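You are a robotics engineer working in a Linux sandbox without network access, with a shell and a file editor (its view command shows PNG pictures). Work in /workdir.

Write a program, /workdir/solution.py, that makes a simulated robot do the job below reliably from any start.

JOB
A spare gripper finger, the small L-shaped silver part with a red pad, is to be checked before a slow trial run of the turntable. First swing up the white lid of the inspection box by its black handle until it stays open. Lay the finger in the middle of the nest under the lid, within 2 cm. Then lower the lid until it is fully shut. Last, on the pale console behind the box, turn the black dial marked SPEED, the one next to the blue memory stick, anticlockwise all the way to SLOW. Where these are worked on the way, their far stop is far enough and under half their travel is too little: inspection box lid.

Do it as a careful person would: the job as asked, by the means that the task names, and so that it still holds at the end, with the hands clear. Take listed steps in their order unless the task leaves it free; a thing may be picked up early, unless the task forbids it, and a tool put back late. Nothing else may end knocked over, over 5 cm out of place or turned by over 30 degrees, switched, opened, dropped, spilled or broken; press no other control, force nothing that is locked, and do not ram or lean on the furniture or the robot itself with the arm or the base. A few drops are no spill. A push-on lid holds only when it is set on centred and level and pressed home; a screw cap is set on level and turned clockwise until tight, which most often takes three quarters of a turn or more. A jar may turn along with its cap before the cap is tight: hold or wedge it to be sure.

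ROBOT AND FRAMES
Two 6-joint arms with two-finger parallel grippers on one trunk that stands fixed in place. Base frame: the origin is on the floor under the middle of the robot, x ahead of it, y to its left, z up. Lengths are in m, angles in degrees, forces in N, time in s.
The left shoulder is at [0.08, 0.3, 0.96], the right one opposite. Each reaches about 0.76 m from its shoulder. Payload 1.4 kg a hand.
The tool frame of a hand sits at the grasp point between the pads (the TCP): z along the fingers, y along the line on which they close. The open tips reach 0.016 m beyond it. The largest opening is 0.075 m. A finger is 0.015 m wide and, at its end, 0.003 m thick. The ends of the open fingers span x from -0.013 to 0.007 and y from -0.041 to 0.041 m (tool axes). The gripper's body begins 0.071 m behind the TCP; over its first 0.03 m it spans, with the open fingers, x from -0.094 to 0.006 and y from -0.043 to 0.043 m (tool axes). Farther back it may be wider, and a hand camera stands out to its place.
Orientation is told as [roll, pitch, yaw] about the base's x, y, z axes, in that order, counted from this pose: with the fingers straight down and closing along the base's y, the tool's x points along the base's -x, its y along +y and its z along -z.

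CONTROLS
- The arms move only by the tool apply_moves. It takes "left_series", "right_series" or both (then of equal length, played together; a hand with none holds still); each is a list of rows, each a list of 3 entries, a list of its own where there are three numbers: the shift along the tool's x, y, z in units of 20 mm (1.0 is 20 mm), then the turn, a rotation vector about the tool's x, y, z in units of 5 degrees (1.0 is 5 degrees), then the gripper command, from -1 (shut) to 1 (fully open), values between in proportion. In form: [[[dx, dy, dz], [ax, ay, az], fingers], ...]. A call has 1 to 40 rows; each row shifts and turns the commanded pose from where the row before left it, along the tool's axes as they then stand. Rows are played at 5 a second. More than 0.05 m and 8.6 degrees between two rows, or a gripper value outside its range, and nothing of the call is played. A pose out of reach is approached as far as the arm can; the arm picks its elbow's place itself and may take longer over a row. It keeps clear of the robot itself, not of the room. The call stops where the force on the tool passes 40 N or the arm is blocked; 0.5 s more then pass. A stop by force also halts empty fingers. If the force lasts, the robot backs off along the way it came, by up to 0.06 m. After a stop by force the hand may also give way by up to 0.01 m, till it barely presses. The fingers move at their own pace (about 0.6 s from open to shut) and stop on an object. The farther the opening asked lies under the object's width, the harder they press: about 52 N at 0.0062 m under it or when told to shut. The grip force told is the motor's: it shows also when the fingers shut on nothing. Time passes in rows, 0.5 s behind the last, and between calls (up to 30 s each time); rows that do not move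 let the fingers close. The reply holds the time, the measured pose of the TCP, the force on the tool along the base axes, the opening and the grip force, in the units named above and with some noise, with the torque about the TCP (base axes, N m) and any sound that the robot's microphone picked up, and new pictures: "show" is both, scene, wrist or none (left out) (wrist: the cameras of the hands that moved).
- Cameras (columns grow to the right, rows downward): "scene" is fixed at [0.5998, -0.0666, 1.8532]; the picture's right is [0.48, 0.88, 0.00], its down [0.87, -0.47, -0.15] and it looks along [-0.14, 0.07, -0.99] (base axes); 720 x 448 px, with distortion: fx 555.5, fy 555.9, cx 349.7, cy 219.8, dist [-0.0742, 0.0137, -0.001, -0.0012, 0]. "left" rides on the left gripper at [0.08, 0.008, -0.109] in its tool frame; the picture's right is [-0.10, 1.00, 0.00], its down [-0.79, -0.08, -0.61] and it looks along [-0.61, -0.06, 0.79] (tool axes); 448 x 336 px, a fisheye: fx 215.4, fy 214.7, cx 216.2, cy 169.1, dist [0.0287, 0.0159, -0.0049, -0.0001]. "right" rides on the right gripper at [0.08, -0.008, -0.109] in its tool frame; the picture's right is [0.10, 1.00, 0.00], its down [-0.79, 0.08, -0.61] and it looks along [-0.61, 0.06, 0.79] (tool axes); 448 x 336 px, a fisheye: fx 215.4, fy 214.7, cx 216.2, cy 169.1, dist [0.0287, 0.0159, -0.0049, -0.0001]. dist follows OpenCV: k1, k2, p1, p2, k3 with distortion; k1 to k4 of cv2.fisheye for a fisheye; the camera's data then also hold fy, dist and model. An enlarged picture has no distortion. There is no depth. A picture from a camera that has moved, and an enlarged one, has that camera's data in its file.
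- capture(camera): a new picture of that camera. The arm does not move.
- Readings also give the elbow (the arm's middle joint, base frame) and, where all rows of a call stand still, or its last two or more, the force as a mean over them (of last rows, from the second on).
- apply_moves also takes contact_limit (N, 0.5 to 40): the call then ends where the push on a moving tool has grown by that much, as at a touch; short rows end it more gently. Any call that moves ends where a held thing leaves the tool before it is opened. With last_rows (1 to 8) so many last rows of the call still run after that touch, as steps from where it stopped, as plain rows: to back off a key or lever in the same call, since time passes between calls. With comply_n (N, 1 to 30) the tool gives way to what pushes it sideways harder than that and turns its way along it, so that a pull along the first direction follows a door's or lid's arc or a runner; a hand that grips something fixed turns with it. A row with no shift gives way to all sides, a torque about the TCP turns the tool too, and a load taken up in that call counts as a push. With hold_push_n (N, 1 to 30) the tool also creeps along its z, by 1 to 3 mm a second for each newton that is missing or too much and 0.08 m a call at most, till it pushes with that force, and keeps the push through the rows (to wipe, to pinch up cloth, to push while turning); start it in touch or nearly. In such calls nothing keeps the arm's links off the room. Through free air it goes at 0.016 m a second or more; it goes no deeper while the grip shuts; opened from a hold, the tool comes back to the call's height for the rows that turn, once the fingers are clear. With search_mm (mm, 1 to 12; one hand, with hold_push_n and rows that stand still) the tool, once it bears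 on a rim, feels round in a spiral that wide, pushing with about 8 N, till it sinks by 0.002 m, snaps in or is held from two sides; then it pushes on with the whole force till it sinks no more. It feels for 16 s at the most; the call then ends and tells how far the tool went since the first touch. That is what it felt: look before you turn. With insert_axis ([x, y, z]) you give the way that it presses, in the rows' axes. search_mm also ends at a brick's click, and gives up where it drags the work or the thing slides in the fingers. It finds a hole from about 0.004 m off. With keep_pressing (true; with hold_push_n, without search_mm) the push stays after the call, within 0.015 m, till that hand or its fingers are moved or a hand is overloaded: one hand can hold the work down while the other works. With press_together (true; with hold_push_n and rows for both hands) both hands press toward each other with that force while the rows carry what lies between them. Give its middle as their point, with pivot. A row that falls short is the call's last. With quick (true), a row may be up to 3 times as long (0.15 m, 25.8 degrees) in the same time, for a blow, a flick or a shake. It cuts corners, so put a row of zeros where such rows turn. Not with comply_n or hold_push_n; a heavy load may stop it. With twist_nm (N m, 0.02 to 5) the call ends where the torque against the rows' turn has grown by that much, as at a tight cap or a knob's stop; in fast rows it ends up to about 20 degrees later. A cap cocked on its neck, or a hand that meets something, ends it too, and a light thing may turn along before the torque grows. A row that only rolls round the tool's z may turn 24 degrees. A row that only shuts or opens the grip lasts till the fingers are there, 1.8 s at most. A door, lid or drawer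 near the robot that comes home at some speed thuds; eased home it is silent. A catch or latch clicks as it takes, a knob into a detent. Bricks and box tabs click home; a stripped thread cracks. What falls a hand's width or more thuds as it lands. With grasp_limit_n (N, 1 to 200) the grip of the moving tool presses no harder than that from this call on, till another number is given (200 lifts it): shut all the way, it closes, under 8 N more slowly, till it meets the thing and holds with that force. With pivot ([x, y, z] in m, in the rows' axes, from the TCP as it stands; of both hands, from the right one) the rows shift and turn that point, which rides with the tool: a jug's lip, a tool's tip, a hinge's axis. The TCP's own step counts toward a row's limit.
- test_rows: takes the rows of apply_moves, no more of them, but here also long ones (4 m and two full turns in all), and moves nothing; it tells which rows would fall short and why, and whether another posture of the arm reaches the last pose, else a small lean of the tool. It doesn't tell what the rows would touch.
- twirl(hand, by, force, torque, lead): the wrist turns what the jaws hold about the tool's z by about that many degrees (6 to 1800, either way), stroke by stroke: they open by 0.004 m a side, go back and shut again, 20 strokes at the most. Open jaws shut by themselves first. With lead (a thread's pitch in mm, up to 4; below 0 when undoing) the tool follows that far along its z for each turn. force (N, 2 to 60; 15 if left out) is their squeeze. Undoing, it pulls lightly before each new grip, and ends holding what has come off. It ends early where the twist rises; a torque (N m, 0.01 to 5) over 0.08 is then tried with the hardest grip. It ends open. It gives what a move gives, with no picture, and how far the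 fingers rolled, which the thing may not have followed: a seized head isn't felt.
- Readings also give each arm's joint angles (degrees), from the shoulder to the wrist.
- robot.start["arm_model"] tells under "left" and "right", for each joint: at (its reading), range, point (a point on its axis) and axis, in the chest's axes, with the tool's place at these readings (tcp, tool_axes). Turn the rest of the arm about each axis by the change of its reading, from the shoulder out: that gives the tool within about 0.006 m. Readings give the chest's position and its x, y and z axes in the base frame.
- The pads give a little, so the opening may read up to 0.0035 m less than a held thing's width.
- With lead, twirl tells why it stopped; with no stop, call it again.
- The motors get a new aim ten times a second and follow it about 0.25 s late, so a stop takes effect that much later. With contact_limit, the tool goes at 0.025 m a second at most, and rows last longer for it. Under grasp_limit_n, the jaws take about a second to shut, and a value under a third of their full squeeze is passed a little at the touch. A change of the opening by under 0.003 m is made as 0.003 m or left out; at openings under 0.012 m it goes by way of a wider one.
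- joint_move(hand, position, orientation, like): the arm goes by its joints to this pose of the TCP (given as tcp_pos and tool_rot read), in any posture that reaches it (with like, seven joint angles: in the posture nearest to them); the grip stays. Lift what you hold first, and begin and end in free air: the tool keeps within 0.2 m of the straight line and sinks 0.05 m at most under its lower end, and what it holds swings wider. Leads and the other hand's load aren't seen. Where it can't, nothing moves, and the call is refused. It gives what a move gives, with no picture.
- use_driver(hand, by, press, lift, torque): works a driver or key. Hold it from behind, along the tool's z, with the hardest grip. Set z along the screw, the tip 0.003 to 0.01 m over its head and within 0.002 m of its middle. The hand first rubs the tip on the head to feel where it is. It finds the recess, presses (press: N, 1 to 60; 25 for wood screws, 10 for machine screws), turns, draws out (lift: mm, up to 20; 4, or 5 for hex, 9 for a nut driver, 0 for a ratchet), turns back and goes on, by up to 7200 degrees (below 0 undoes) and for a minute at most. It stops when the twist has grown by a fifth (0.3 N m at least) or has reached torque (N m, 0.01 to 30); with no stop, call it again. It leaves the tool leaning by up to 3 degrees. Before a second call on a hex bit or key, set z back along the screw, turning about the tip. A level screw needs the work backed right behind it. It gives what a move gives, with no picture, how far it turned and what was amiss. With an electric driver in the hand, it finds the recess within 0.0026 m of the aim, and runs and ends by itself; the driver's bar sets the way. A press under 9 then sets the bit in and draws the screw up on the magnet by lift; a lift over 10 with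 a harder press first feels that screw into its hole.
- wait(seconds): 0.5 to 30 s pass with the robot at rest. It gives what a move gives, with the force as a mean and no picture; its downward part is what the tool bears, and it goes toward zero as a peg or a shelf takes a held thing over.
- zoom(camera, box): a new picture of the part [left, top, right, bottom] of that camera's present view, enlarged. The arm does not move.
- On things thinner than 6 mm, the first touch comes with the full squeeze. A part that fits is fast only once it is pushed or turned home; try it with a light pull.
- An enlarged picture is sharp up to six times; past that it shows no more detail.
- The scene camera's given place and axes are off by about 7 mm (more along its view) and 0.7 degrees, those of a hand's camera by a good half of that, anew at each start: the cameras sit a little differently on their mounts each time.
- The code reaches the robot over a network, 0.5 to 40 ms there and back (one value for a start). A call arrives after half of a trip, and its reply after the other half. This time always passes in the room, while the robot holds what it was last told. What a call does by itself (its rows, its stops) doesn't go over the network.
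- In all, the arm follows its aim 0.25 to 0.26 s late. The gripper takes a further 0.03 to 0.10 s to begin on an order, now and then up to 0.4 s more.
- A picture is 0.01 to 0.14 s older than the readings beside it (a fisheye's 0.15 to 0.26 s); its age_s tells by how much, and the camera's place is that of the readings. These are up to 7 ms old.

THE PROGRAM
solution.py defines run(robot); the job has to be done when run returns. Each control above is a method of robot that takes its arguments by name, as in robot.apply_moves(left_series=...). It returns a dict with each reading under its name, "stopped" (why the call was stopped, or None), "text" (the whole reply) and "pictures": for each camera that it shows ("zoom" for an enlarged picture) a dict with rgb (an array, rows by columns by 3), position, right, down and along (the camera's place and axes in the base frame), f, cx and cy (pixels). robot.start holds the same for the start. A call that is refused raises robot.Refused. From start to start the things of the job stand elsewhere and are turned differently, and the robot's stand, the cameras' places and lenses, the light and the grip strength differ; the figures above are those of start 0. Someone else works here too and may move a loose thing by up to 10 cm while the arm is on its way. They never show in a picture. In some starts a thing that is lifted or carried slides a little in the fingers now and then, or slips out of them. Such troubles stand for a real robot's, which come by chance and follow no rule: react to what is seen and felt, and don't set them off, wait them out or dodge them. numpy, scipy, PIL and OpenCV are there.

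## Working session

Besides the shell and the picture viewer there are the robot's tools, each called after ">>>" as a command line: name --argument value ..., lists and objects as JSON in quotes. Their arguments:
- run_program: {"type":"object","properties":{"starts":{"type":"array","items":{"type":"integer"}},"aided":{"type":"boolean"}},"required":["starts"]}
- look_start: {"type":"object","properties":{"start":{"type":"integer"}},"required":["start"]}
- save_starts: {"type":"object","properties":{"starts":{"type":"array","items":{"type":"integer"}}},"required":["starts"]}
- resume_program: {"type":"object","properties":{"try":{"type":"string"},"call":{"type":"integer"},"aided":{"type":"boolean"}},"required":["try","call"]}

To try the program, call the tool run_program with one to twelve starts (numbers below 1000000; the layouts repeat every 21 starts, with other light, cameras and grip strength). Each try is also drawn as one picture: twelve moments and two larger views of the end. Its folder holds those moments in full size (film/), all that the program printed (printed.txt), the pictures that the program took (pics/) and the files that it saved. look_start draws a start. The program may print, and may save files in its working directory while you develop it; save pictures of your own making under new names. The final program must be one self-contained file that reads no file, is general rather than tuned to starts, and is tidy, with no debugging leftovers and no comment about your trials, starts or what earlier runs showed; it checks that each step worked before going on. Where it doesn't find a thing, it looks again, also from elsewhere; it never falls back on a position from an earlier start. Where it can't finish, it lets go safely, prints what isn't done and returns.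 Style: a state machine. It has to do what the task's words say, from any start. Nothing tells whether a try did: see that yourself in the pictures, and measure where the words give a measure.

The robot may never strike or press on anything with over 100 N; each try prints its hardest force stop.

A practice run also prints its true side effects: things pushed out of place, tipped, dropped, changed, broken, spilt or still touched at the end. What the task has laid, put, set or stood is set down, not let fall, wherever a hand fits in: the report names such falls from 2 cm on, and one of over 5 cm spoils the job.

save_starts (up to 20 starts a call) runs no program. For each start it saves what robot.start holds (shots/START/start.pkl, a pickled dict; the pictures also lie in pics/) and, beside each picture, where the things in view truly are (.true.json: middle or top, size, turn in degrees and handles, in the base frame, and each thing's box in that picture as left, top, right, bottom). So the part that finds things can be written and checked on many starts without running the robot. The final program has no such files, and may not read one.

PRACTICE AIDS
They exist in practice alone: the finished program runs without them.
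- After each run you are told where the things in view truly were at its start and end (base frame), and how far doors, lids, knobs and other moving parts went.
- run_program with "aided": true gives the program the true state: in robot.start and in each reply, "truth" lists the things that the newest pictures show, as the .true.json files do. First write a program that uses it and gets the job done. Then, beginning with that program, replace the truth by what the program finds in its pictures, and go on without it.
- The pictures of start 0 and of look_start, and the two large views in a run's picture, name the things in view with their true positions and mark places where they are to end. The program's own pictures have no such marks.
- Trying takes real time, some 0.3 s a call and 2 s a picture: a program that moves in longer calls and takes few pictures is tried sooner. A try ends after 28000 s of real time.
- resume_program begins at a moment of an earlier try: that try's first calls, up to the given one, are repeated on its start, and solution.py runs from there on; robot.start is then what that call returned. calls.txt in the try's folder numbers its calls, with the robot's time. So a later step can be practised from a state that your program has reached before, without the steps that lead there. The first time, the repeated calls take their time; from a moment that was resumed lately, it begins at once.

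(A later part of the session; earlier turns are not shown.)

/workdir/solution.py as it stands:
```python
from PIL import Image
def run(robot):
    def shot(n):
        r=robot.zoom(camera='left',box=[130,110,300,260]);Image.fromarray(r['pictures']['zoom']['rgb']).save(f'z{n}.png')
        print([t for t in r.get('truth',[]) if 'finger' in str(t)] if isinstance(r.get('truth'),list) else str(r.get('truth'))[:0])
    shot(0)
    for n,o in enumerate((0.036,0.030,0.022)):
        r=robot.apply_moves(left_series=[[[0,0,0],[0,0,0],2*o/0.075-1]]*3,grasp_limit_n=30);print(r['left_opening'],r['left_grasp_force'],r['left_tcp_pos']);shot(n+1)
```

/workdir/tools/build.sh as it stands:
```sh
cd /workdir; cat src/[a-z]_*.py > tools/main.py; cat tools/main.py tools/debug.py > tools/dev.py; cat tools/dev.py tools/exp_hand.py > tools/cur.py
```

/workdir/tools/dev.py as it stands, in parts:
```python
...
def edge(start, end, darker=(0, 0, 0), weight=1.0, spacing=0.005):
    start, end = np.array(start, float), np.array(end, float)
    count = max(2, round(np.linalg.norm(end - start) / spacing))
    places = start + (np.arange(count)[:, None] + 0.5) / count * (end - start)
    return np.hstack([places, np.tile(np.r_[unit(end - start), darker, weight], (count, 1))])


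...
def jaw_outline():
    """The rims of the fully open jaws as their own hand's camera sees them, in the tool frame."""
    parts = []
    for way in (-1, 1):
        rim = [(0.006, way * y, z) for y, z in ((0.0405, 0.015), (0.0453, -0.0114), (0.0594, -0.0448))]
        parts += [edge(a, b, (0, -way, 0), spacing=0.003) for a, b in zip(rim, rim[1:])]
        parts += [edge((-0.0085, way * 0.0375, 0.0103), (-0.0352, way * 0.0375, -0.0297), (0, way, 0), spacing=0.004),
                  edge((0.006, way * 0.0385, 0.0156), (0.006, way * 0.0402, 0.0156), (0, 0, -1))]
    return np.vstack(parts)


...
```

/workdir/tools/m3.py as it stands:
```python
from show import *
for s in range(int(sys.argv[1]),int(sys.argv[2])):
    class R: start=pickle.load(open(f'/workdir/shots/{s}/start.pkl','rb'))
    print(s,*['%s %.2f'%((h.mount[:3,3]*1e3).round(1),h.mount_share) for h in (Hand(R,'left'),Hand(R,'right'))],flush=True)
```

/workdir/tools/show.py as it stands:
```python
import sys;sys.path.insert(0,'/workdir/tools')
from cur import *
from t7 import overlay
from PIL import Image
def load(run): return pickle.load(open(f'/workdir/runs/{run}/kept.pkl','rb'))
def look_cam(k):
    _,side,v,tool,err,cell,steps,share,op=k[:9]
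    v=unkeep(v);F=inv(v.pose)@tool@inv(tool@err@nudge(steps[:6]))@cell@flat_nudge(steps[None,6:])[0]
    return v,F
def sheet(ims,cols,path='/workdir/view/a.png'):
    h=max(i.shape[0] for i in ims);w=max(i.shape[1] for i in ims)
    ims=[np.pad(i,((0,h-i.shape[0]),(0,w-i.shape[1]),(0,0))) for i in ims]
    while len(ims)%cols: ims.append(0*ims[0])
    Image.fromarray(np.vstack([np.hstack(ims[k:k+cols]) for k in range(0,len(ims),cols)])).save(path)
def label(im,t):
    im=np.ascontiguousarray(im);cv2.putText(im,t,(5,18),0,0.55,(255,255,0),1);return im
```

```bash
cd /workdir && python3 - <<'E'
p='src/e_find.py'
s=open(p).read()
s=s.replace("edge(a, b, (0, -way, 0), spacing=0.003) for a, b in zip(rim, rim[1:])","edge(a, b, spacing=0.003) for a, b in zip(rim, rim[1:])")
s=s.replace("(-0.0352, way * 0.0375, -0.0297), (0, way, 0), spacing=0.004)","(-0.0352, way * 0.0375, -0.0297), spacing=0.004)")
s=s.replace("edge((0.006, way * 0.0385, 0.0156), (0.006, way * 0.0402, 0.0156), (0, 0, -1))]","edge((0.006, way * 0.0385, 0.0156), (0.006, way * 0.0402, 0.0156))]")
open(p,'w').write(s)
E
sed -n 87,96p src/e_find.py; sh tools/build.sh; cp tools/dev.py solution.py; cd tools; export OMP_NUM_THREADS=1 OPENBLAS_NUM_THREADS=1; time timeout 500 python3 m3.py 0 21
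```

```text
def jaw_outline():
    """The rims of the fully open jaws as their own hand's camera sees them, in the tool frame."""
    parts = []
    for way in (-1, 1):
        rim = [(0.006, way * y, z) for y, z in ((0.0405, 0.015), (0.0453, -0.0114), (0.0594, -0.0448))]
        parts += [edge(a, b, spacing=0.003) for a, b in zip(rim, rim[1:])]
        parts += [edge((-0.0085, way * 0.0375, 0.0103), (-0.0352, way * 0.0375, -0.0297), spacing=0.004),
                  edge((0.006, way * 0.0385, 0.0156), (0.006, way * 0.0402, 0.0156))]
    return np.vstack(parts)

0 [-4.1  1.5  5.1] 0.72 [-0.9 -3.4 -4. ] 0.66
1 [-1.7 -2.6  6.9] 0.72 [ 2.6  2.2 -0.7] 0.69
2 [ 0.6 -1.3  2.2] 0.63 [ 0.7 -2.   1.4] 0.64
3 [ 5.2 -2.8  4.2] 0.57 [ -2.5  -1.7 -12.4] 0.62
4 [-2.2  0.7  1.5] 0.64 [ 0.6 -2.  -4.1] 0.66
5 [-1.3 -1.5  5.8] 0.65 [0.9 0.8 3.5] 0.65
6 [4.5 2.5 3.6] 0.65 [ 2.8 -2.5 -0.5] 0.69
7 [0.1 0.4 6.9] 0.72 [-1.1  4.4  5.8] 0.63
8 [-3.9 -1.3  1.3] 0.64 [ 1.4  0.1 -2.8] 0.61
9 [-4.2 -1.9 -3.4] 0.71 [ 0.1 -2.5 -5.4] 0.56
10 [ 4.6 -2.6 -7.8] 0.71 [ 0.3 -0.6 -3.3] 0.71
11 [ 1.7  2.1 -1.7] 0.66 [ 1.3  2.4 -8.1] 0.65
12 [ 0.3 -3.1  1.2] 0.62 [-2.1  0.2  3.1] 0.66
13 [-4.  -6.6 -1.8] 0.60 [ 3.7 -1.6 -2.2] 0.63
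14 [4.3 0.1 3.4] 0.71 [ -1.2  -0.7 -10.7] 0.70
15 [-2.4 -1.  -1.5] 0.75 [-1.2  2.1 -2.9] 0.67
16 [ 3.  -1.8  6.5] 0.58 [-0.4 -0.2 -3.2] 0.74
17 [2.4 4.4 3.6] 0.64 [-2.   0.6 -4.3] 0.63
18 [-4.8 -0.4 -2.1] 0.63 [-1.7  3.3 -7.7] 0.62
19 [ 2.3  1.5 -9. ] 0.68 [0.2 0.1 0.3] 0.69
20 [-1.7 -2.9 11.3] 0.69 [ 0.1 -0.4 -5. ] 0.70
real	0m49.058s
user	0m48.507s
sys	0m0.540s
```

>>> run_program --starts '[457,420,500,503,506,511,518,521]'

```text
start 457: the program ran to its end; ended at 248 s after 81 calls; force stops 0; side effects: none; picture: runs/032_start457/film.png
truly, at the start (base frame, m): inspection box lid middle [0.64, 0.116, 0.874], turned to -0.0 degrees (shut 0.0, open 95.0); gripper finger middle [0.642, 0.271, 0.808], turned -90.0 degrees; speed dial middle [0.632, -0.206, 0.872], turned to 50.0 degrees (shut 0.0, open 100.0); check button middle [0.59, 0.203, 0.831], slid to -0.0 (shut 0.0, open 0.003); memory stick middle [0.57, -0.206, 0.89], turned -180.0 degrees; save button middle [0.578, -0.095, 0.863], slid to -0.0 (shut 0.0, open 0.003); reset button middle [0.63, -0.095, 0.863], slid to -0.0 (shut 0.0, open 0.003); socket screw middle [0.772, 0.195, 0.805], turned 68.0 degrees; direction dial middle [0.714, -0.206, 0.872], turned to 0.0 degrees (shut 0.0, open 90.0); socket screw middle [0.778, 0.128, 0.805], turned -112.0 degrees; home button middle [0.682, -0.095, 0.863], slid to -0.0 (shut 0.0, open 0.003)
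truly, at the end (base frame, m): inspection box lid middle [0.64, 0.116, 0.874], turned to -0.0 degrees (shut 0.0, open 95.0); speed dial middle [0.632, -0.206, 0.872], turned to -0.0 degrees (shut 0.0, open 100.0); memory stick middle [0.57, -0.206, 0.89], turned -180.0 degrees; check button middle [0.59, 0.203, 0.831], slid to -0.0 (shut 0.0, open 0.003); save button middle [0.578, -0.095, 0.863], slid to -0.0 (shut 0.0, open 0.003); reset button middle [0.63, -0.095, 0.863], slid to -0.0 (shut 0.0, open 0.003); direction dial middle [0.714, -0.206, 0.872], turned to 0.0 degrees (shut 0.0, open 90.0)
truly, parts that move: inspection box lid turns from 0 (shut) to 95 (open) degrees: -0 at the start, -0 to 95 on the way, -0 at the end; speed dial turns from 0 (shut) to 100 (open) degrees: 50 at the start, -0 to 50 on the way, -0 at the end; check button slides from 0 (shut) to 3 (open) mm: -0 at the start, -0 to -0 on the way, -0 at the end; save button slides from 0 (shut) to 3 (open) mm: -0 at the start, -0 to -0 on the way, -0 at the end; reset button slides from 0 (shut) to 3 (open) mm: -0 at the start, -0 to -0 on the way, -0 at the end; direction dial turns from 0 (shut) to 90 (open) degrees: 0 at the start, 0 to 0 on the way, 0 at the end; home button slides from 0 (shut) to 3 (open) mm: -0 at the start, -0 to -0 on the way, -0 at the end; start button slides from 0 (shut) to 3 (open) mm: -0 at the start, -0 to -0 on the way, -0 at the end

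start 420: the program ran to its end; ended at 240 s after 81 calls; force stops 0; side effects: none; picture: runs/032_start420/film.png
truly, at the start (base frame, m): inspection box lid middle [0.59, 0.016, 0.874], turned to -0.0 degrees (shut 0.0, open 95.0); gripper finger middle [0.698, 0.267, 0.808], turned -90.0 degrees; speed dial middle [0.582, -0.306, 0.872], turned to 50.0 degrees (shut 0.0, open 100.0); memory stick middle [0.52, -0.306, 0.89], turned -180.0 degrees; save button middle [0.528, -0.195, 0.863], slid to -0.0 (shut 0.0, open 0.003); check button middle [0.54, 0.103, 0.831], slid to -0.0 (shut 0.0, open 0.003); reset button middle [0.58, -0.195, 0.863], slid to -0.0 (shut 0.0, open 0.003); home button middle [0.632, -0.195, 0.863], slid to -0.0 (shut 0.0, open 0.003); direction dial middle [0.664, -0.306, 0.872], turned to 0.0 degrees (shut 0.0, open 90.0); socket screw middle [0.722, 0.095, 0.805], turned 68.0 degrees; start button middle [0.684, -0.195, 0.863], slid to -0.0 (shut 0.0, open 0.003); socket screw middle [0.728, 0.028, 0.805], turned -112.0 degrees; mode dial middle [0.741, -0.306, 0.872], turned to 0.0 degrees (shut 0.0, open 90.0)
truly, at the end (base frame, m): inspection box lid middle [0.59, 0.016, 0.874], turned to -0.0 degrees (shut 0.0, open 95.0); gripper finger middle [0.591, 0.017, 0.832], turned -162.0 degrees; inspection box nest top [0.59, 0.013, 0.824], turned -180.0 degrees; speed dial middle [0.582, -0.306, 0.872], turned to -0.0 degrees (shut 0.0, open 100.0); memory stick middle [0.52, -0.306, 0.89], turned -180.0 degrees; save button middle [0.528, -0.195, 0.863], slid to -0.0 (shut 0.0, open 0.003); reset button middle [0.58, -0.195, 0.863], slid to -0.0 (shut 0.0, open 0.003); check button middle [0.54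, 0.103, 0.831], slid to -0.0 (shut 0.0, open 0.003); home button middle [0.632, -0.195, 0.863], slid to -0.0 (shut 0.0, open 0.003); direction dial middle [0.664, -0.306, 0.872], turned to 0.0 degrees (shut 0.0, open 90.0); start button middle [0.684, -0.195, 0.863], slid to -0.0 (shut 0.0, open 0.003)
truly, parts that move: inspection box lid turns from 0 (shut) to 95 (open) degrees: -0 at the start, -0 to 95 on the way, -0 at the end; speed dial turns from 0 (shut) to 100 (open) degrees: 50 at the start, -0 to 50.2 on the way, -0 at the end; save button slides from 0 (shut) to 3 (open) mm: -0 at the start, -0 to -0 on the way, -0 at the end; check button slides from 0 (shut) to 3 (open) mm: -0 at the start, -0 to -0 on the way, -0 at the end; reset button slides from 0 (shut) to 3 (open) mm: -0 at the start, -0 to -0 on the way, -0 at the end; home button slides from 0 (shut) to 3 (open) mm: -0 at the start, -0 to -0 on the way, -0 at the end; direction dial turns from 0 (shut) to 90 (open) degrees: 0 at the start, 0 to 0 on the way, 0 at the end; start button slides from 0 (shut) to 3 (open) mm: -0 at the start, -0 to -0 on the way, -0 at the end

start 500: the program ran to its end; ended at 247 s after 83 calls; force stops 0; side effects: none; picture: runs/032_start500/film.png
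truly, at the start (base frame, m): inspection box lid middle [0.37, 0.535, 0.874], turned to -0.0 degrees (shut 0.0, open 95.0); gripper finger middle [0.354, 0.723, 0.808], turned -45.0 degrees; speed dial middle [0.593, 0.301, 0.872], turned to 50.0 degrees (shut 0.0, open 100.0); check button middle [0.274, 0.561, 0.831], slid to -0.0 (shut 0.0, open 0.003); socket screw middle [0.408, 0.684, 0.805], turned 113.0 degrees; socket screw middle [0.46, 0.641, 0.805], turned -67.0 degrees; iron plate middle [0.502, 0.742, 0.816], turned -139.0 degrees; save button middle [0.476, 0.342, 0.863], slid to -0.0 (shut 0.0, open 0.003); reset button middle [0.513, 0.378, 0.863], slid to -0.0 (shut 0.0, open 0.003); iron plate middle [0.587, 0.636, 0.816], turned -133.0 degrees; home button middle [0.549, 0.415, 0.863], slid to -0.0 (shut 0.0, open 0.003); start button middle [0.586, 0.452, 0.863], slid to -0.0 (shut 0.0, open 0.003)
truly, at the end (base frame, m): inspection box lid middle [0.37, 0.535, 0.874], turned to -0.0 degrees (shut 0.0, open 95.0); inspection box nest top [0.373, 0.532, 0.824], turned -135.0 degrees; speed dial middle [0.593, 0.301, 0.872], turned to -0.0 degrees (shut 0.0, open 100.0); save button middle [0.476, 0.342, 0.863], slid to -0.0 (shut 0.0, open 0.003); reset button middle [0.513, 0.378, 0.863], slid to -0.0 (shut 0.0, open 0.003); memory stick middle [0.549, 0.257, 0.89], turned -135.0 degrees; check button middle [0.274, 0.561, 0.831], slid to -0.0 (shut 0.0, open 0.003); home button middle [0.549, 0.415, 0.863], slid to -0.0 (shut 0.0, open 0.003); start button middle [0.586, 0.452, 0.863], slid to -0.0 (shut 0.0, open 0.003); direction dial middle [0.651, 0.359, 0.872], turned to 0.0 degrees (shut 0.0, open 90.0); socket screw middle [0.46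, 0.641, 0.805], turned -67.0 degrees; socket screw middle [0.408, 0.684, 0.805], turned 114.0 degrees; mode dial middle [0.705, 0.414, 0.872], turned to 0.0 degrees (shut 0.0, open 90.0)
truly, parts that move: inspection box lid turns from 0 (shut) to 95 (open) degrees: -0 at the start, -0 to 95 on the way, -0 at the end; speed dial turns from 0 (shut) to 100 (open) degrees: 50 at the start, -0 to 50.1 on the way, -0 at the end; check button slides from 0 (shut) to 3 (open) mm: -0 at the start, -0 to -0 on the way, -0 at the end; save button slides from 0 (shut) to 3 (open) mm: -0 at the start, -0 to -0 on the way, -0 at the end; reset button slides from 0 (shut) to 3 (open) mm: -0 at the start, -0 to -0 on the way, -0 at the end; home button slides from 0 (shut) to 3 (open) mm: -0 at the start, -0 to -0 on the way, -0 at the end; start button slides from 0 (shut) to 3 (open) mm: -0 at the start, -0 to -0 on the way, -0 at the end; direction dial turns from 0 (shut) to 90 (open) degrees: 0 at the start, 0 to 0 on the way, 0 at the end

start 503: the program ran to its end; ended at 283 s after 98 calls; force stops 0; side effects: none; picture: runs/032_start503/film.png
truly, at the start (base frame, m): inspection box lid middle [0.59, 0.016, 0.874], turned to -0.0 degrees (shut 0.0, open 95.0); gripper finger middle [0.744, 0.193, 0.808], turned -90.0 degrees; speed dial middle [0.582, -0.306, 0.872], turned to 50.0 degrees (shut 0.0, open 100.0); memory stick middle [0.52, -0.306, 0.89], turned -180.0 degrees; save button middle [0.528, -0.195, 0.863], slid to -0.0 (shut 0.0, open 0.003); check button middle [0.54, 0.103, 0.831], slid to -0.0 (shut 0.0, open 0.003); reset button middle [0.58, -0.195, 0.863], slid to -0.0 (shut 0.0, open 0.003); home button middle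 [0.632, -0.195, 0.863], slid to -0.0 (shut 0.0, open 0.003); direction dial middle [0.664, -0.306, 0.872], turned to 0.0 degrees (shut 0.0, open 90.0); socket screw middle [0.722, 0.095, 0.805], turned 68.0 degrees; start button middle [0.684, -0.195, 0.863], slid to -0.0 (shut 0.0, open 0.003); mode dial middle [0.741, -0.306, 0.872], turned to 0.0 degrees (shut 0.0, open 90.0); socket screw middle [0.728, 0.028, 0.805], turned -112.0 degrees
truly, at the end (base frame, m): inspection box lid middle [0.59, 0.016, 0.874], turned to -0.0 degrees (shut 0.0, open 95.0); gripper finger middle [0.594, 0.016, 0.832], turned -162.0 degrees; inspection box nest top [0.59, 0.013, 0.824], turned -180.0 degrees; speed dial middle [0.582, -0.306, 0.872], turned to -0.0 degrees (shut 0.0, open 100.0); memory stick middle [0.52, -0.306, 0.89], turned -180.0 degrees; save button middle [0.528, -0.195, 0.863], slid to -0.0 (shut 0.0, open 0.003); reset button middle [0.58, -0.195, 0.863], slid to -0.0 (shut 0.0, open 0.003); check button middle [0.54, 0.103, 0.831], slid to -0.0 (shut 0.0, open 0.003); home button middle [0.632, -0.195, 0.863], slid to -0.0 (shut 0.0, open 0.003); direction dial middle [0.664, -0.306, 0.872], turned to 0.0 degrees (shut 0.0, open 90.0); start button middle [0.684, -0.195, 0.863], slid to -0.0 (shut 0.0, open 0.003)
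truly, parts that move: inspection box lid turns from 0 (shut) to 95 (open) degrees: -0 at the start, -0 to 95 on the way, -0 at the end; speed dial turns from 0 (shut) to 100 (open) degrees: 50 at the start, -0 to 50 on the way, -0 at the end; save button slides from 0 (shut) to 3 (open) mm: -0 at the start, -0 to -0 on the way, -0 at the end; check button slides from 0 (shut) to 3 (open) mm: -0 at the start, -0 to -0 on the way, -0 at the end; reset button slides from 0 (shut) to 3 (open) mm: -0 at the start, -0 to -0 on the way, -0 at the end; home button slides from 0 (shut) to 3 (open) mm: -0 at the start, -0 to -0 on the way, -0 at the end; direction dial turns from 0 (shut) to 90 (open) degrees: 0 at the start, 0 to 0 on the way, 0 at the end; start button slides from 0 (shut) to 3 (open) mm: -0 at the start, -0 to -0 on the way, -0 at the end

start 506: the program ran to its end; ended at 256 s after 79 calls; force stops 0; side effects: none; picture: runs/032_start506/film.png
truly, at the start (base frame, m): inspection box lid middle [0.64, 0.116, 0.874], turned to -0.0 degrees (shut 0.0, open 95.0); gripper finger middle [0.721, 0.332, 0.808], turned -90.0 degrees; speed dial middle [0.632, -0.206, 0.872], turned to 50.0 degrees (shut 0.0, open 100.0); check button middle [0.59, 0.203, 0.831], slid to -0.0 (shut 0.0, open 0.003); memory stick middle [0.57, -0.206, 0.89], turned -180.0 degrees; save button middle [0.578, -0.095, 0.863], slid to -0.0 (shut 0.0, open 0.003); reset button middle [0.63, -0.095, 0.863], slid to -0.0 (shut 0.0, open 0.003); socket screw middle [0.772, 0.195, 0.805], turned 68.0 degrees; direction dial middle [0.714, -0.206, 0.872], turned to 0.0 degrees (shut 0.0, open 90.0); socket screw middle [0.778, 0.128, 0.805], turned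 -112.0 degrees; home button middle [0.682, -0.095, 0.863], slid to -0.0 (shut 0.0, open 0.003)
truly, at the end (base frame, m): inspection box lid middle [0.64, 0.116, 0.874], turned to -0.0 degrees (shut 0.0, open 95.0); speed dial middle [0.632, -0.206, 0.872], turned to -0.0 degrees (shut 0.0, open 100.0); memory stick middle [0.57, -0.206, 0.89], turned -180.0 degrees; check button middle [0.59, 0.203, 0.831], slid to -0.0 (shut 0.0, open 0.003); save button middle [0.578, -0.095, 0.863], slid to -0.0 (shut 0.0, open 0.003); reset button middle [0.63, -0.095, 0.863], slid to -0.0 (shut 0.0, open 0.003); direction dial middle [0.714, -0.206, 0.872], turned to 0.0 degrees (shut 0.0, open 90.0)
truly, parts that move: inspection box lid turns from 0 (shut) to 95 (open) degrees: -0 at the start, -0 to 95 on the way, -0 at the end; speed dial turns from 0 (shut) to 100 (open) degrees: 50 at the start, -0 to 50 on the way, -0 at the end; check button slides from 0 (shut) to 3 (open) mm: -0 at the start, -0 to -0 on the way, -0 at the end; save button slides from 0 (shut) to 3 (open) mm: -0 at the start, -0 to -0 on the way, -0 at the end; reset button slides from 0 (shut) to 3 (open) mm: -0 at the start, -0 to -0 on the way, -0 at the end; direction dial turns from 0 (shut) to 90 (open) degrees: 0 at the start, 0 to 0 on the way, 0 at the end; home button slides from 0 (shut) to 3 (open) mm: -0 at the start, -0 to -0 on the way, -0 at the end; start button slides from 0 (shut) to 3 (open) mm: -0 at the start, -0 to -0 on the way, -0 at the end

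start 511: the program ran to its end; ended at 248 s after 86 calls; force stops 0; side effects: none; picture: runs/032_start511/film.png
truly, at the start (base frame, m): inspection box lid middle [0.64, 0.066, 0.874], turned to -0.0 degrees (shut 0.0, open 95.0); gripper finger middle [0.64, 0.256, 0.808], turned -90.0 degrees; speed dial middle [0.632, -0.256, 0.872], turned to 50.0 degrees (shut 0.0, open 100.0); check button middle [0.59, 0.153, 0.831], slid to -0.0 (shut 0.0, open 0.003); memory stick middle [0.57, -0.256, 0.89], turned -180.0 degrees; save button middle [0.578, -0.145, 0.863], slid to -0.0 (shut 0.0, open 0.003); reset button middle [0.63, -0.145, 0.863], slid to -0.0 (shut 0.0, open 0.003); home button middle [0.682, -0.145, 0.863], slid to -0.0 (shut 0.0, open 0.003); direction dial middle [0.714, -0.256, 0.872], turned to 0.0 degrees (shut 0.0, open 90.0); socket screw middle [0.772, 0.145, 0.805], turned 68.0 degrees
truly, at the end (base frame, m): inspection box lid middle [0.64, 0.066, 0.874], turned to 0.4 degrees (shut 0.0, open 95.0); gripper finger middle [0.644, 0.061, 0.832], turned -149.0 degrees; inspection box nest top [0.64, 0.063, 0.824], turned -180.0 degrees; speed dial middle [0.632, -0.256, 0.872], turned to -0.0 degrees (shut 0.0, open 100.0); memory stick middle [0.57, -0.256, 0.89], turned -180.0 degrees; save button middle [0.578, -0.145, 0.863], slid to -0.0 (shut 0.0, open 0.003); check button middle [0.59, 0.153, 0.831], slid to -0.0 (shut 0.0, open 0.003); reset button middle [0.63, -0.145, 0.863], slid to -0.0 (shut 0.0, open 0.003); home button middle [0.682, -0.145, 0.863], slid to -0.0 (shut 0.0, open 0.003); direction dial middle [0.714, -0.256, 0.872], turned to 0.0 degrees (shut 0.0, open 90.0)
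truly, parts that move: inspection box lid turns from 0 (shut) to 95 (open) degrees: -0 at the start, -0 to 95 on the way, 0.4 at the end; speed dial turns from 0 (shut) to 100 (open) degrees: 50 at the start, -0 to 50 on the way, -0 at the end; check button slides from 0 (shut) to 3 (open) mm: -0 at the start, -0 to -0 on the way, -0 at the end; save button slides from 0 (shut) to 3 (open) mm: -0 at the start, -0 to -0 on the way, -0 at the end; reset button slides from 0 (shut) to 3 (open) mm: -0 at the start, -0 to -0 on the way, -0 at the end; home button slides from 0 (shut) to 3 (open) mm: -0 at the start, -0 to -0 on the way, -0 at the end; direction dial turns from 0 (shut) to 90 (open) degrees: 0 at the start, 0 to 0 on the way, 0 at the end; start button slides from 0 (shut) to 3 (open) mm: -0 at the start, -0 to -0 on the way, -0 at the end

start 518: the program ran to its end; ended at 264 s after 82 calls; force stops 0; side effects: none; picture: runs/032_start518/film.png
truly, at the start (base frame, m): inspection box lid middle [0.59, 0.116, 0.874], turned to -0.0 degrees (shut 0.0, open 95.0); gripper finger middle [0.735, 0.292, 0.808], turned -90.0 degrees; speed dial middle [0.582, -0.206, 0.872], turned to 50.0 degrees (shut 0.0, open 100.0); check button middle [0.54, 0.203, 0.831], slid to -0.0 (shut 0.0, open 0.003); memory stick middle [0.52, -0.206, 0.89], turned -180.0 degrees; save button middle [0.528, -0.095, 0.863], slid to -0.0 (shut 0.0, open 0.003); reset button middle [0.58, -0.095, 0.863], slid to -0.0 (shut 0.0, open 0.003); socket screw middle [0.722, 0.195, 0.805], turned 68.0 degrees; direction dial middle [0.664, -0.206, 0.872], turned to 0.0 degrees (shut 0.0, open 90.0); socket screw middle [0.728, 0.128, 0.805], turned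 -112.0 degrees; home button middle [0.632, -0.095, 0.863], slid to -0.0 (shut 0.0, open 0.003); start button middle [0.684, -0.095, 0.863], slid to -0.0 (shut 0.0, open 0.003); mode dial middle [0.741, -0.206, 0.872], turned to 0.0 degrees (shut 0.0, open 90.0)
truly, at the end (base frame, m): inspection box lid middle [0.59, 0.116, 0.874], turned to -0.0 degrees (shut 0.0, open 95.0); speed dial middle [0.582, -0.206, 0.872], turned to -0.0 degrees (shut 0.0, open 100.0); memory stick middle [0.52, -0.206, 0.89], turned -180.0 degrees; check button middle [0.54, 0.203, 0.831], slid to -0.0 (shut 0.0, open 0.003); save button middle [0.528, -0.095, 0.863], slid to -0.0 (shut 0.0, open 0.003); reset button middle [0.58, -0.095, 0.863], slid to -0.0 (shut 0.0, open 0.003); direction dial middle [0.664, -0.206, 0.872], turned to 0.0 degrees (shut 0.0, open 90.0); home button middle [0.632, -0.095, 0.863], slid to -0.0 (shut 0.0, open 0.003)
truly, parts that move: inspection box lid turns from 0 (shut) to 95 (open) degrees: -0 at the start, -0 to 95 on the way, -0 at the end; speed dial turns from 0 (shut) to 100 (open) degrees: 50 at the start, -0 to 50 on the way, -0 at the end; check button slides from 0 (shut) to 3 (open) mm: -0 at the start, -0 to -0 on the way, -0 at the end; save button slides from 0 (shut) to 3 (open) mm: -0 at the start, -0 to -0 on the way, -0 at the end; reset button slides from 0 (shut) to 3 (open) mm: -0 at the start, -0 to -0 on the way, -0 at the end; direction dial turns from 0 (shut) to 90 (open) degrees: 0 at the start, 0 to 0 on the way, 0 at the end; home button slides from 0 (shut) to 3 (open) mm: -0 at the start, -0 to -0 on the way, -0 at the end; start button slides from 0 (shut) to 3 (open) mm: -0 at the start, -0 to -0 on the way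, -0 at the end

start 521: the program ran to its end; ended at 273 s after 88 calls; force stops 0; side effects: none; picture: runs/032_start521/film.png
truly, at the start (base frame, m): inspection box lid middle [0.37, 0.535, 0.874], turned to -0.0 degrees (shut 0.0, open 95.0); gripper finger middle [0.354, 0.723, 0.808], turned -45.0 degrees; speed dial middle [0.593, 0.301, 0.872], turned to 50.0 degrees (shut 0.0, open 100.0); check button middle [0.274, 0.561, 0.831], slid to -0.0 (shut 0.0, open 0.003); socket screw middle [0.408, 0.684, 0.805], turned 113.0 degrees; socket screw middle [0.46, 0.641, 0.805], turned -67.0 degrees; iron plate middle [0.502, 0.742, 0.816], turned -139.0 degrees; save button middle [0.476, 0.342, 0.863], slid to -0.0 (shut 0.0, open 0.003); reset button middle [0.513, 0.378, 0.863], slid to -0.0 (shut 0.0, open 0.003); iron plate middle [0.587, 0.636, 0.816], turned -133.0 degrees; home button middle [0.549, 0.415, 0.863], slid to -0.0 (shut 0.0, open 0.003); start button middle [0.586, 0.452, 0.863], slid to -0.0 (shut 0.0, open 0.003)
truly, at the end (base frame, m): inspection box lid middle [0.37, 0.535, 0.874], turned to -0.0 degrees (shut 0.0, open 95.0); inspection box nest top [0.373, 0.532, 0.824], turned -135.0 degrees; speed dial middle [0.593, 0.301, 0.872], turned to -0.0 degrees (shut 0.0, open 100.0); save button middle [0.476, 0.342, 0.863], slid to -0.0 (shut 0.0, open 0.003); reset button middle [0.513, 0.378, 0.863], slid to -0.0 (shut 0.0, open 0.003); memory stick middle [0.549, 0.257, 0.89], turned -135.0 degrees; check button middle [0.274, 0.561, 0.831], slid to -0.0 (shut 0.0, open 0.003); home button middle [0.549, 0.415, 0.863], slid to -0.0 (shut 0.0, open 0.003); start button middle [0.586, 0.452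, 0.863], slid to -0.0 (shut 0.0, open 0.003); direction dial middle [0.651, 0.359, 0.872], turned to 0.0 degrees (shut 0.0, open 90.0); socket screw middle [0.46, 0.641, 0.805], turned -67.0 degrees; socket screw middle [0.408, 0.684, 0.805], turned 114.0 degrees; mode dial middle [0.705, 0.414, 0.872], turned to 0.0 degrees (shut 0.0, open 90.0)
truly, parts that move: inspection box lid turns from 0 (shut) to 95 (open) degrees: -0 at the start, -0 to 95 on the way, -0 at the end; speed dial turns from 0 (shut) to 100 (open) degrees: 50 at the start, -0 to 50.1 on the way, -0 at the end; check button slides from 0 (shut) to 3 (open) mm: -0 at the start, -0 to -0 on the way, -0 at the end; save button slides from 0 (shut) to 3 (open) mm: -0 at the start, -0 to -0 on the way, -0 at the end; reset button slides from 0 (shut) to 3 (open) mm: -0 at the start, -0 to -0 on the way, -0 at the end; home button slides from 0 (shut) to 3 (open) mm: -0 at the start, -0 to -0 on the way, -0 at the end; start button slides from 0 (shut) to 3 (open) mm: -0 at the start, -0 to -0 on the way, -0 at the end; direction dial turns from 0 (shut) to 90 (open) degrees: 0 at the start, 0 to 0 on the way, 0 at the end
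Could not pick up the finger: the finger is no longer where it was.
```

```bash
cd /workdir && grep -n -A32 "SHUT_LID" runs/032_start511/log.txt | cut -c1-260; for d in runs/032_*; do echo $d; grep -E "TROUBLE|ODD|THUD|swung" $d/log.txt | cut -c1-200; done
```

```text
50:SHUT_LID 135.2 81.9
51-      travel [-0.6 -0.7 -1.9] [ 0.  -0.1  0.6 -0.2  0.2 -0.3] [ 1.  1. -1.  1.  1.  1.]
52-   mount right [-2.1 -2.6  1.8] 0.64
53-   look right moved [-0.3 -0.3 -0.2] dq [-0.8  0.1  0.7  3.  -2.4 -5.5] share [0.42] mount 0.71
54-   lid 95.0 share 0.47
55-  plan right 1.9797589276076741 [  0.  65. -20. -75.]
56-      travel [0.1 1.9 5. ] [ 0.2 -0.5 -0.2  0.3  0.   0.3] [-1.  1.  1. -1.  1.  1.]
57-   look right moved [2.9 0.5 2.5] dq [-0.6  0.4 -0.2  3.3 -2.4 -5.5] share [0.45] mount 0.71
58-      approach [-0.1 -0.6 -0.4] [-3.5, -2.3, 2.1]
59-   at handle t 164.4 at [  -0.1 -157.6  934.1] hd 1 pitch 14 aim-tool [ 1.  1. -7.] F [-3.5, -2.3, 2.1] T [0.0, -0.07, 0.02] open 0.0389 gf 0.1 []
60-   handle t 167.3 at [   1.2 -156.1  935.9] hd 1 pitch 13 aim-tool [-1. -0. -8.] F [-4.3, -1.3, 1.2] T [0.07, -0.06, -0.03] open 0.0099 gf 34.8 []
61-   swung -1.7 cmd -2.0 t 180.0 at [  0.5  42.  918.2] hd -0 pitch 59 aim-tool [ -2.   2. -12.] F [-8.8, -8.5, 0.8] T [0.21, -0.08, 0.15] open 0.0099 gf 17.8 []
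62-   swung -2.1 cmd -4.5 t 182.8 at [  0.9  42.9 917.7] hd -1 pitch 60 aim-tool [ -2.   4. -16.] F [-8.8, -8.5, 2.2] T [0.13, -0.05, 0.15] open 0.0099 gf 18.0 []
63-      travel [ 1.9  1.  13.8] [-0.1 -1.1 -0.2 -0.5 -0.3  0.1] [-1. -1. -1.  1. -1.  1.]
64-   mount right [-1.4 -2.8  2.5] 0.70
65-   look right moved [ 0.1 -1.4 -2.8] dq [-0.7  0.5  0.   3.4 -2.2 -5.5] share [0.46] mount 0.71
66-   lid 0.5 share 0.41
67-TURN_DIAL 135.2 192.2
68-      travel [-1.6 -2.2 -9.5] [-0.1  0.8  0.6 -0.2  0.4 -0.1] [-1. -1.  1. -1.  1. -1.]
69-   mount right [-2.1 -2.6  0.2] 0.52
70-   look right moved [0.4 1.2 0.6] dq [-0.6  0.4 -0.   3.3 -2.5 -5.4] share [0.37] mount 0.71
71-   dial 43.8 share 0.31
72-  plan right 2.84671413615005 [38.84204613 30.         35.         20.          0.        ]
73-      travel [ 2.   2.8 -2.1] [ 0.3  1.5 -2.3  1.2  0.  -0.1] [-1.  1. -1.  1.  1.  1.]
74-   look right moved [-1.1 -0.1  0.9] dq [-0.7  0.5 -0.3  3.6 -2.7 -5.1] share [0.48] mount 0.71
75-      approach [-2.  -0.8 -1.9] [-0.3, 1.2, 0.3]
76-      settle [ 0.8 -0.5 -0.7] [-5.8, -2.2, -0.8]
77-   at dial t 220.7 at [ -10.6 -318.4  888.7] hd -79 pitch 30 aim-tool [ 1.  1. -5.] F [-5.8, -2.2, -0.8] T [-0.01, 0.04, 0.02] open 0.0268 gf 0.1 []
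78-   gripped t 222.5 at [ -10.2 -318.7  889.9] hd -79 pitch 30 aim-tool [ 1.  2. -6.] F [6.7, 1.2, 4.3] T [0.08, 0.23, -0.01] open 0.0141 gf 12.0 []
79-   turned t 227.6 at [ -12.7 -318.9  891.7] hd -36 pitch 36 aim-tool [1. 3. 3.] F [-1.0, -0.3, -0.3] T [0.0, -0.03, -0.47] open 0.0101 gf 19.2 ['heard: click']
80-      travel [-0.8  0.8  1.5] [ 0.1  0.2 -0.8  1.1 -0.1  0.4] [-1.  1.  1. -1.  1. -1.]
81-   mount right [-1.9 -2.1 -0.4] 0.49
82-   look right moved [ 0.9 -0.5  0.3] dq [-0.8  0.5 -0.5  3.5 -2.8 -5.4] share [0.43] mount 0.71
runs/032_start420
   swung 94.3 cmd 97.0 t 52.5 at [   9.6 -156.7  934.1] hd 0 pitch 11 aim-tool [ -1.  -5. -11.] F [-1.4, 1.2, 3.8] T [0.05, 0.07, -0.01] open 0.0099 gf 15.8 []
   swung 95.7 cmd 99.5 t 55.2 at [  10.  -158.9  931.9] hd 5 pitch 10 aim-tool [ -2.  -7. -13.] F [-3.2, 0.1, 4.6] T [-0.07, 0.28, -0.16] open 0.0099 gf 16.3 []
   swung 95.8 cmd 102.0 t 58.0 at [   9.8 -159.2  931.8] hd 10 pitch 8 aim-tool [ -1. -10. -17.] F [-1.1, 3.6, 4.2] T [-0.11, 0.2, -0.16] open 0.0102 gf 16.8 []
THUD 176.3
   swung 1.2 cmd -2.0 t 176.3 at [ 10.4  37.5 923.4] hd -1 pitch 63 aim-tool [ -2.   4. -16.] F [-7.8, -7.4, 1.8] T [0.21, -0.01, 0.14] open 0.0099 gf 15.7 ['heard: thud']
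   swung 1.0 cmd -4.5 t 179.1 at [ 10.4  37.8 922.9] hd -1 pitch 62 aim-tool [ -2.   7. -20.] F [-7.1, -7.1, 2.1] T [0.16, 0.0, 0.16] open 0.0099 gf 16.3 []
runs/032_start457
   swung 92.8 cmd 97.0 t 50.8 at [ -19.5 -156.3  939. ] hd 178 pitch -7 aim-tool [ -2.  -5. -12.] F [-6.3, 5.7, 2.7] T [0.01, 0.2, 0.15] open 0.01 gf 23.3 []
   swung 94.3 cmd 99.5 t 53.5 at [ -20.  -159.3  937.1] hd 176 pitch -8 aim-tool [ -1.  -6. -15.] F [-3.0, 3.6, 2.5] T [-0.12, 0.32, -0.03] open 0.01 gf 23.8 []
   swung 94.5 cmd 102.0 t 56.2 at [ -20.1 -160.   936.9] hd 174 pitch -10 aim-tool [ -1.  -9. -19.] F [-7.5, 6.6, 3.7] T [-0.15, 0.33, -0.17] open 0.01 gf 23.7 []
   swung -1.5 cmd -2.0 t 162.0 at [-19.4  35.4 913.7] hd -1 pitch 85 aim-tool [-2.  8. -8.] F [5.5, -2.1, 0.6] T [0.15, 0.13, 0.14] open 0.01 gf 27.0 []
   swung -2.4 cmd -4.5 t 164.7 at [-19.5  36.6 912.3] hd -1 pitch 83 aim-tool [ -2.  10. -12.] F [7.2, -3.9, 1.0] T [0.24, 0.12, 0.39] open 0.01 gf 27.2 []
runs/032_start500
   swung 93.8 cmd 97.0 t 53.0 at [   7.3 -156.   935.3] hd 2 pitch 11 aim-tool [ 6. -2. -7.] F [-5.9, -0.5, 2.2] T [-0.1, 0.11, -0.02] open 0.0099 gf 20.8 []
   swung 95.7 cmd 99.5 t 55.7 at [   7.2 -159.6  932.4] hd 5 pitch 11 aim-tool [ 6. -3. -9.] F [-6.0, 0.2, 4.9] T [-0.23, 0.19, -0.18] open 0.01 gf 21.5 []
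   swung 96.0 cmd 102.0 t 58.4 at [   7.3 -159.9  932.1] hd 10 pitch 10 aim-tool [  9.  -5. -13.] F [-7.3, 0.7, 4.4] T [-0.24, 0.09, -0.21] open 0.01 gf 22.5 []
   swung 0.0 cmd -2.0 t 176.6 at [ 12.2  36.9 919.4] hd -1 pitch 68 aim-tool [ -6.   0. -11.] F [-2.2, -5.4, 5.7] T [-0.01, 0.14, 0.1] open 0.0099 gf 24.8 []
   swung -0.3 cmd -4.5 t 179.4 at [ 12.4  37.2 918.8] hd -2 pitch 67 aim-tool [ -8.   2. -15.] F [-4.2, -6.9, 6.9] T [-0.06, 0.13, 0.18] open 0.0099 gf 25.1 []
runs/032_start503
   swung 94.2 cmd 97.0 t 52.9 at [   9.3 -156.3  934.1] hd 1 pitch 12 aim-tool [ -1.  -5. -11.] F [2.3, 1.0, 2.6] T [0.0, 0.02, 0.03] open 0.01 gf 19.1 []
   swung 95.2 cmd 99.5 t 55.7 at [   8.9 -158.   932.7] hd 5 pitch 10 aim-tool [ -0.  -8. -14.] F [1.5, 3.6, 2.5] T [-0.13, 0.16, -0.13] open 0.01 gf 19.2 []
   swung 95.4 cmd 102.0 t 58.4 at [   8.9 -158.5  932.4] hd 10 pitch 9 aim-tool [ -0. -11. -18.] F [1.2, 3.3, 3.8] T [-0.1, 0.22, -0.19] open 0.01 gf 19.3 []
   swung -1.1 cmd -2.0 t 215.8 at [  8.8  39.4 918. ] hd -0 pitch 65 aim-tool [  0.   3. -10.] F [-7.2, -5.9, -0.2] T [0.23, -0.04, 0.0] open 0.01 gf 15.3 []
   swung -1.3 cmd -4.5 t 218.6 at [  8.6  39.7 917.6] hd -1 pitch 65 aim-tool [  0.   6. -15.] F [-8.6, -7.2, 1.2] T [0.26, -0.05, 0.11] open 0.01 gf 16.2 []
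runs/032_start506
   swung 91.4 cmd 97.0 t 46.9 at [ -17.8 -157.5  945.6] hd 171 pitch -7 aim-tool [ -4.  -4. -19.] F [-3.7, 5.4, 3.4] T [-0.02, 0.25, 0.15] open 0.01 gf 20.5 []
   swung 94.1 cmd 99.5 t 49.6 at [ -17.6 -162.8  941.6] hd 174 pitch -9 aim-tool [ -4.  -2. -19.] F [-1.3, 2.8, 3.4] T [0.04, 0.35, 0.09] open 0.01 gf 20.3 []
   swung 94.5 cmd 102.0 t 52.4 at [ -17.3 -163.7  941.2] hd 171 pitch -10 aim-tool [ -5.  -5. -23.] F [-10.9, 10.6, 6.5] T [-0.14, 0.44, -0.2] open 0.0102 gf 21.0 []
THUD 165.9
   swung -2.0 cmd -2.0 t 165.9 at [-22.6  38.3 914.8] hd 0 pitch 85 aim-tool [ 1.  5. -9.] F [0.1, -2.5, 2.1] T [0.19, 0.13, 0.27] open 0.0099 gf 30.0 ['heard: thud']
   swung -2.2 cmd -4.5 t 168.7 at [-22.3  38.4 914.3] hd -0 pitch 84 aim-tool [  1.   8. -14.] F [-2.9, -2.5, 2.4] T [0.22, -0.03, 0.39] open 0.0099 gf 29.9 []
runs/032_start511
   swung 93.7 cmd 97.0 t 52.4 at [  -0.3 -155.9  935.5] hd -0 pitch 12 aim-tool [ -1.  -6. -13.] F [3.0, 1.8, 2.1] T [0.09, 0.17, 0.16] open 0.0099 gf 22.5 []
   swung 95.3 cmd 99.5 t 55.1 at [  -0.2 -158.8  933. ] hd 1 pitch 11 aim-tool [ -1.  -7. -15.] F [2.6, 1.7, 3.5] T [-0.1, 0.34, -0.05] open 0.0099 gf 22.8 []
   swung 95.7 cmd 102.0 t 57.9 at [  -0.5 -159.4  932.5] hd 7 pitch 10 aim-tool [ -0. -10. -19.] F [2.9, 4.0, 3.4] T [-0.13, 0.34, -0.24] open 0.0099 gf 22.7 []
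   swung -1.7 cmd -2.0 t 180.0 at [  0.5  42.  918.2] hd -0 pitch 59 aim-tool [ -2.   2. -12.] F [-8.8, -8.5, 0.8] T [0.21, -0.08, 0.15] open 0.0099 gf 17.8 []
   swung -2.1 cmd -4.5 t 182.8 at [  0.9  42.9 917.7] hd -1 pitch 60 aim-tool [ -2.   4. -16.] F [-8.8, -8.5, 2.2] T [0.13, -0.05, 0.15] open 0.0099 gf 18.0 []
runs/032_start518
   swung 92.9 cmd 97.0 t 47.9 at [ -11.5 -158.3  940.9] hd 177 pitch -7 aim-tool [  1.  -3. -14.] F [-5.2, 5.7, 4.0] T [0.0, 0.14, 0.11] open 0.0098 gf 20.6 []
   swung 95.5 cmd 99.5 t 50.6 at [ -11.3 -162.7  936.4] hd 177 pitch -10 aim-tool [  0.  -3. -13.] F [-5.5, 5.3, 3.7] T [0.07, 0.36, -0.13] open 0.0099 gf 20.3 []
   swung 96.0 cmd 102.0 t 53.3 at [ -11.9 -164.   936.2] hd 175 pitch -11 aim-tool [  1.  -5. -18.] F [-7.9, 9.0, 5.1] T [-0.1, 0.4, -0.15] open 0.0099 gf 21.2 []
   swung -2.3 cmd -2.0 t 165.5 at [ -9.8  38.5 913.8] hd -0 pitch 84 aim-tool [-1.  5. -8.] F [0.1, -2.8, 3.6] T [0.16, 0.19, 0.25] open 0.0099 gf 30.7 []
   swung -2.5 cmd -4.5 t 168.2 at [ -9.9  38.5 913.5] hd -1 pitch 84 aim-tool [ -1.   8. -12.] F [1.2, -3.9, 1.6] T [0.22, 0.04, 0.45] open 0.0099 gf 30.6 []
runs/032_start521
   swung 94.2 cmd 97.0 t 54.5 at [   6.4 -156.1  933.9] hd 2 pitch 11 aim-tool [ 6. -2. -6.] F [-3.6, -1.0, 2.0] T [-0.11, 0.17, 0.11] open 0.0099 gf 21.0 []
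   swung 95.5 cmd 99.5 t 57.2 at [   6.4 -158.4  931.9] hd 5 pitch 10 aim-tool [ 8. -3. -8.] F [-7.0, 0.2, 3.8] T [-0.17, 0.13, -0.14] open 0.0101 gf 21.9 []
   swung 95.8 cmd 102.0 t 60.0 at [   6.3 -158.8  931.5] hd 10 pitch 10 aim-tool [ 10.  -5. -12.] F [-7.3, 1.0, 5.4] T [-0.27, 0.1, -0.25] open 0.0101 gf 22.4 []
TROUBLE the finger is no longer where it was
   swung -0.9 cmd -2.0 t 203.0 at [ 13.3  39.6 918.8] hd -1 pitch 69 aim-tool [ -6.  -1. -11.] F [1.1, -3.1, 4.4] T [0.02, 0.2, 0.14] open 0.0099 gf 17.2 []
   swung -1.3 cmd -4.5 t 205.7 at [ 13.5  40.  918. ] hd -1 pitch 71 aim-tool [ -8.   1. -15.] F [-4.2, -8.3, 8.5] T [-0.02, 0.13, 0.14] open 0.0101 gf 17.2 []
```

```bash
cd /workdir && ls runs/032_start511/ && grep -h "^   lid " runs/03[02]_*/log.txt runs/028_*/log.txt | awk '$2<10{printf "%s ", $2}'; echo; tail -32 runs/032_start511/calls.txt | cut -c1-150; python3 - <<'E'
import json,glob
f=sorted(glob.glob('/workdir/shots/0/pics/*scene*.true.json'))
print(f, json.load(open(f[0]))[:1] if f else None)
E
```

```text
calls.txt
film
film.png
kept.pkl
log.txt
pics
printed.txt
solution.py
0.4 0.3 0.0 0.2 1.1 0.1 0.9 0.5 0.3 0.7 1.1 0.3 0.0 0.1 1.0 0.3 0.5 0.3 0.9 0.0 1.0 0.4 0.7 0.2 0.4 0.6 0.0 0.2 0.8 0.6 0.0 0.5 1.1 0.2 0.5 1.0 1.0 0.3 0.3 0.8 0.6 0.0 0.0 0.2 0.2 0.0 0.0 0.0 0.5 0.0 0.0 1.1 0.0 0.0 0.0 0.0 0.0 0.0 0.0 0.2 
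55 163.0 s apply_moves
56 164.4 s apply_moves
57 167.3 s apply_moves
58 175.9 s apply_moves
59 180.0 s apply_moves
60 182.8 s apply_moves
61 183.7 s apply_moves
62 184.9 s apply_moves
63 186.8 s apply_moves
64 191.1 s apply_moves
65 192.2 s wait
66 192.2 s capture
67 200.8 s apply_moves
68 201.8 s wait
69 201.8 s capture
70 203.8 s zoom
71 215.5 s apply_moves
72 216.5 s wait
73 216.5 s capture
74 218.6 s apply_moves
75 219.8 s apply_moves
76 220.7 s apply_moves
77 222.5 s apply_moves
78 227.6 s apply_moves
79 228.3 s apply_moves
80 229.4 s apply_moves
81 230.8 s apply_moves
82 238.0 s apply_moves
83 239.0 s wait
84 239.0 s capture
85 241.4 s zoom
86 248.5 s apply_movesTraceback (most recent call last):
  File "<stdin>", line 3, in <module>
KeyError: slice(None, 1, None)
```

```bash
cd /workdir && printf 'def run(robot):\n    r = robot.start\n    print(r["right_tcp_pos"], r["right_tool_rot"], r["right_ft_force"], r["right_opening"])\n' > solution.py
```

```text
(no output)
```

>>> resume_program --try "032_start511" --call 61

```text
start 511: the program ran to its end; ended at 184 s after 0 calls; force stops 0; side effects: inspection box lid is still touched; picture: runs/033_start511/film.png
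truly, at the start (base frame, m): inspection box lid middle [0.64, 0.066, 0.874], turned to -0.0 degrees (shut 0.0, open 95.0); gripper finger middle [0.64, 0.256, 0.808], turned -90.0 degrees; speed dial middle [0.632, -0.256, 0.872], turned to 50.0 degrees (shut 0.0, open 100.0); check button middle [0.59, 0.153, 0.831], slid to -0.0 (shut 0.0, open 0.003); memory stick middle [0.57, -0.256, 0.89], turned -180.0 degrees; save button middle [0.578, -0.145, 0.863], slid to -0.0 (shut 0.0, open 0.003); reset button middle [0.63, -0.145, 0.863], slid to -0.0 (shut 0.0, open 0.003); home button middle [0.682, -0.145, 0.863], slid to -0.0 (shut 0.0, open 0.003); direction dial middle [0.714, -0.256, 0.872], turned to 0.0 degrees (shut 0.0, open 90.0); socket screw middle [0.772, 0.145, 0.805], turned 68.0 degrees
truly, at the end (base frame, m): inspection box lid middle [0.64, 0.066, 0.874], turned to 0.4 degrees (shut 0.0, open 95.0); gripper finger middle [0.644, 0.061, 0.832], turned -149.0 degrees; speed dial middle [0.632, -0.256, 0.872], turned to 50.0 degrees (shut 0.0, open 100.0); check button middle [0.59, 0.153, 0.831], slid to -0.0 (shut 0.0, open 0.003); socket screw middle [0.772, 0.145, 0.805], turned 68.0 degrees; socket screw middle [0.778, 0.078, 0.805], turned -112.0 degrees; reset button middle [0.63, -0.145, 0.863], slid to -0.0 (shut 0.0, open 0.003); home button middle [0.682, -0.145, 0.863], slid to -0.0 (shut 0.0, open 0.003); iron plate middle [0.88, 0.12, 0.816], turned 176.0 degrees; save button middle [0.578, -0.145, 0.863], slid to -0.0 (shut 0.0, open 0.003); start button middle [0.734, -0.145, 0.863], slid to -0.0 (shut 0.0, open 0.003); iron plate middle [0.865, -0.015, 0.816], turned -178.0 degrees; memory stick middle [0.57, -0.256, 0.89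], turned -180.0 degrees; emergency stop knob middle [0.914, -0.144, 0.891], slid to 0.0 (shut 0.0, open 0.008); direction dial middle [0.714, -0.256, 0.872], turned to 0.0 degrees (shut 0.0, open 90.0); dust cap middle [0.985, -0.035, 0.813], turned -180.0 degrees
truly, parts that move: inspection box lid turns from 0 (shut) to 95 (open) degrees: -0 at the start, -0 to 95 on the way, 0.4 at the end; speed dial turns from 0 (shut) to 100 (open) degrees: 50 at the start, 50 to 50 on the way, 50 at the end; check button slides from 0 (shut) to 3 (open) mm: -0 at the start, -0 to -0 on the way, -0 at the end; save button slides from 0 (shut) to 3 (open) mm: -0 at the start, -0 to -0 on the way, -0 at the end; reset button slides from 0 (shut) to 3 (open) mm: -0 at the start, -0 to -0 on the way, -0 at the end; home button slides from 0 (shut) to 3 (open) mm: -0 at the start, -0 to -0 on the way, -0 at the end; direction dial turns from 0 (shut) to 90 (open) degrees: 0 at the start, 0 to 0 on the way, 0 at the end; start button slides from 0 (shut) to 3 (open) mm: -0 at the start, -0 to -0 on the way, -0 at the end
[0.6306, 0.1183, 0.9361] [49.4, -58.1, -48.1] [-10.3, -9.2, -0.6] 0.0099
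```

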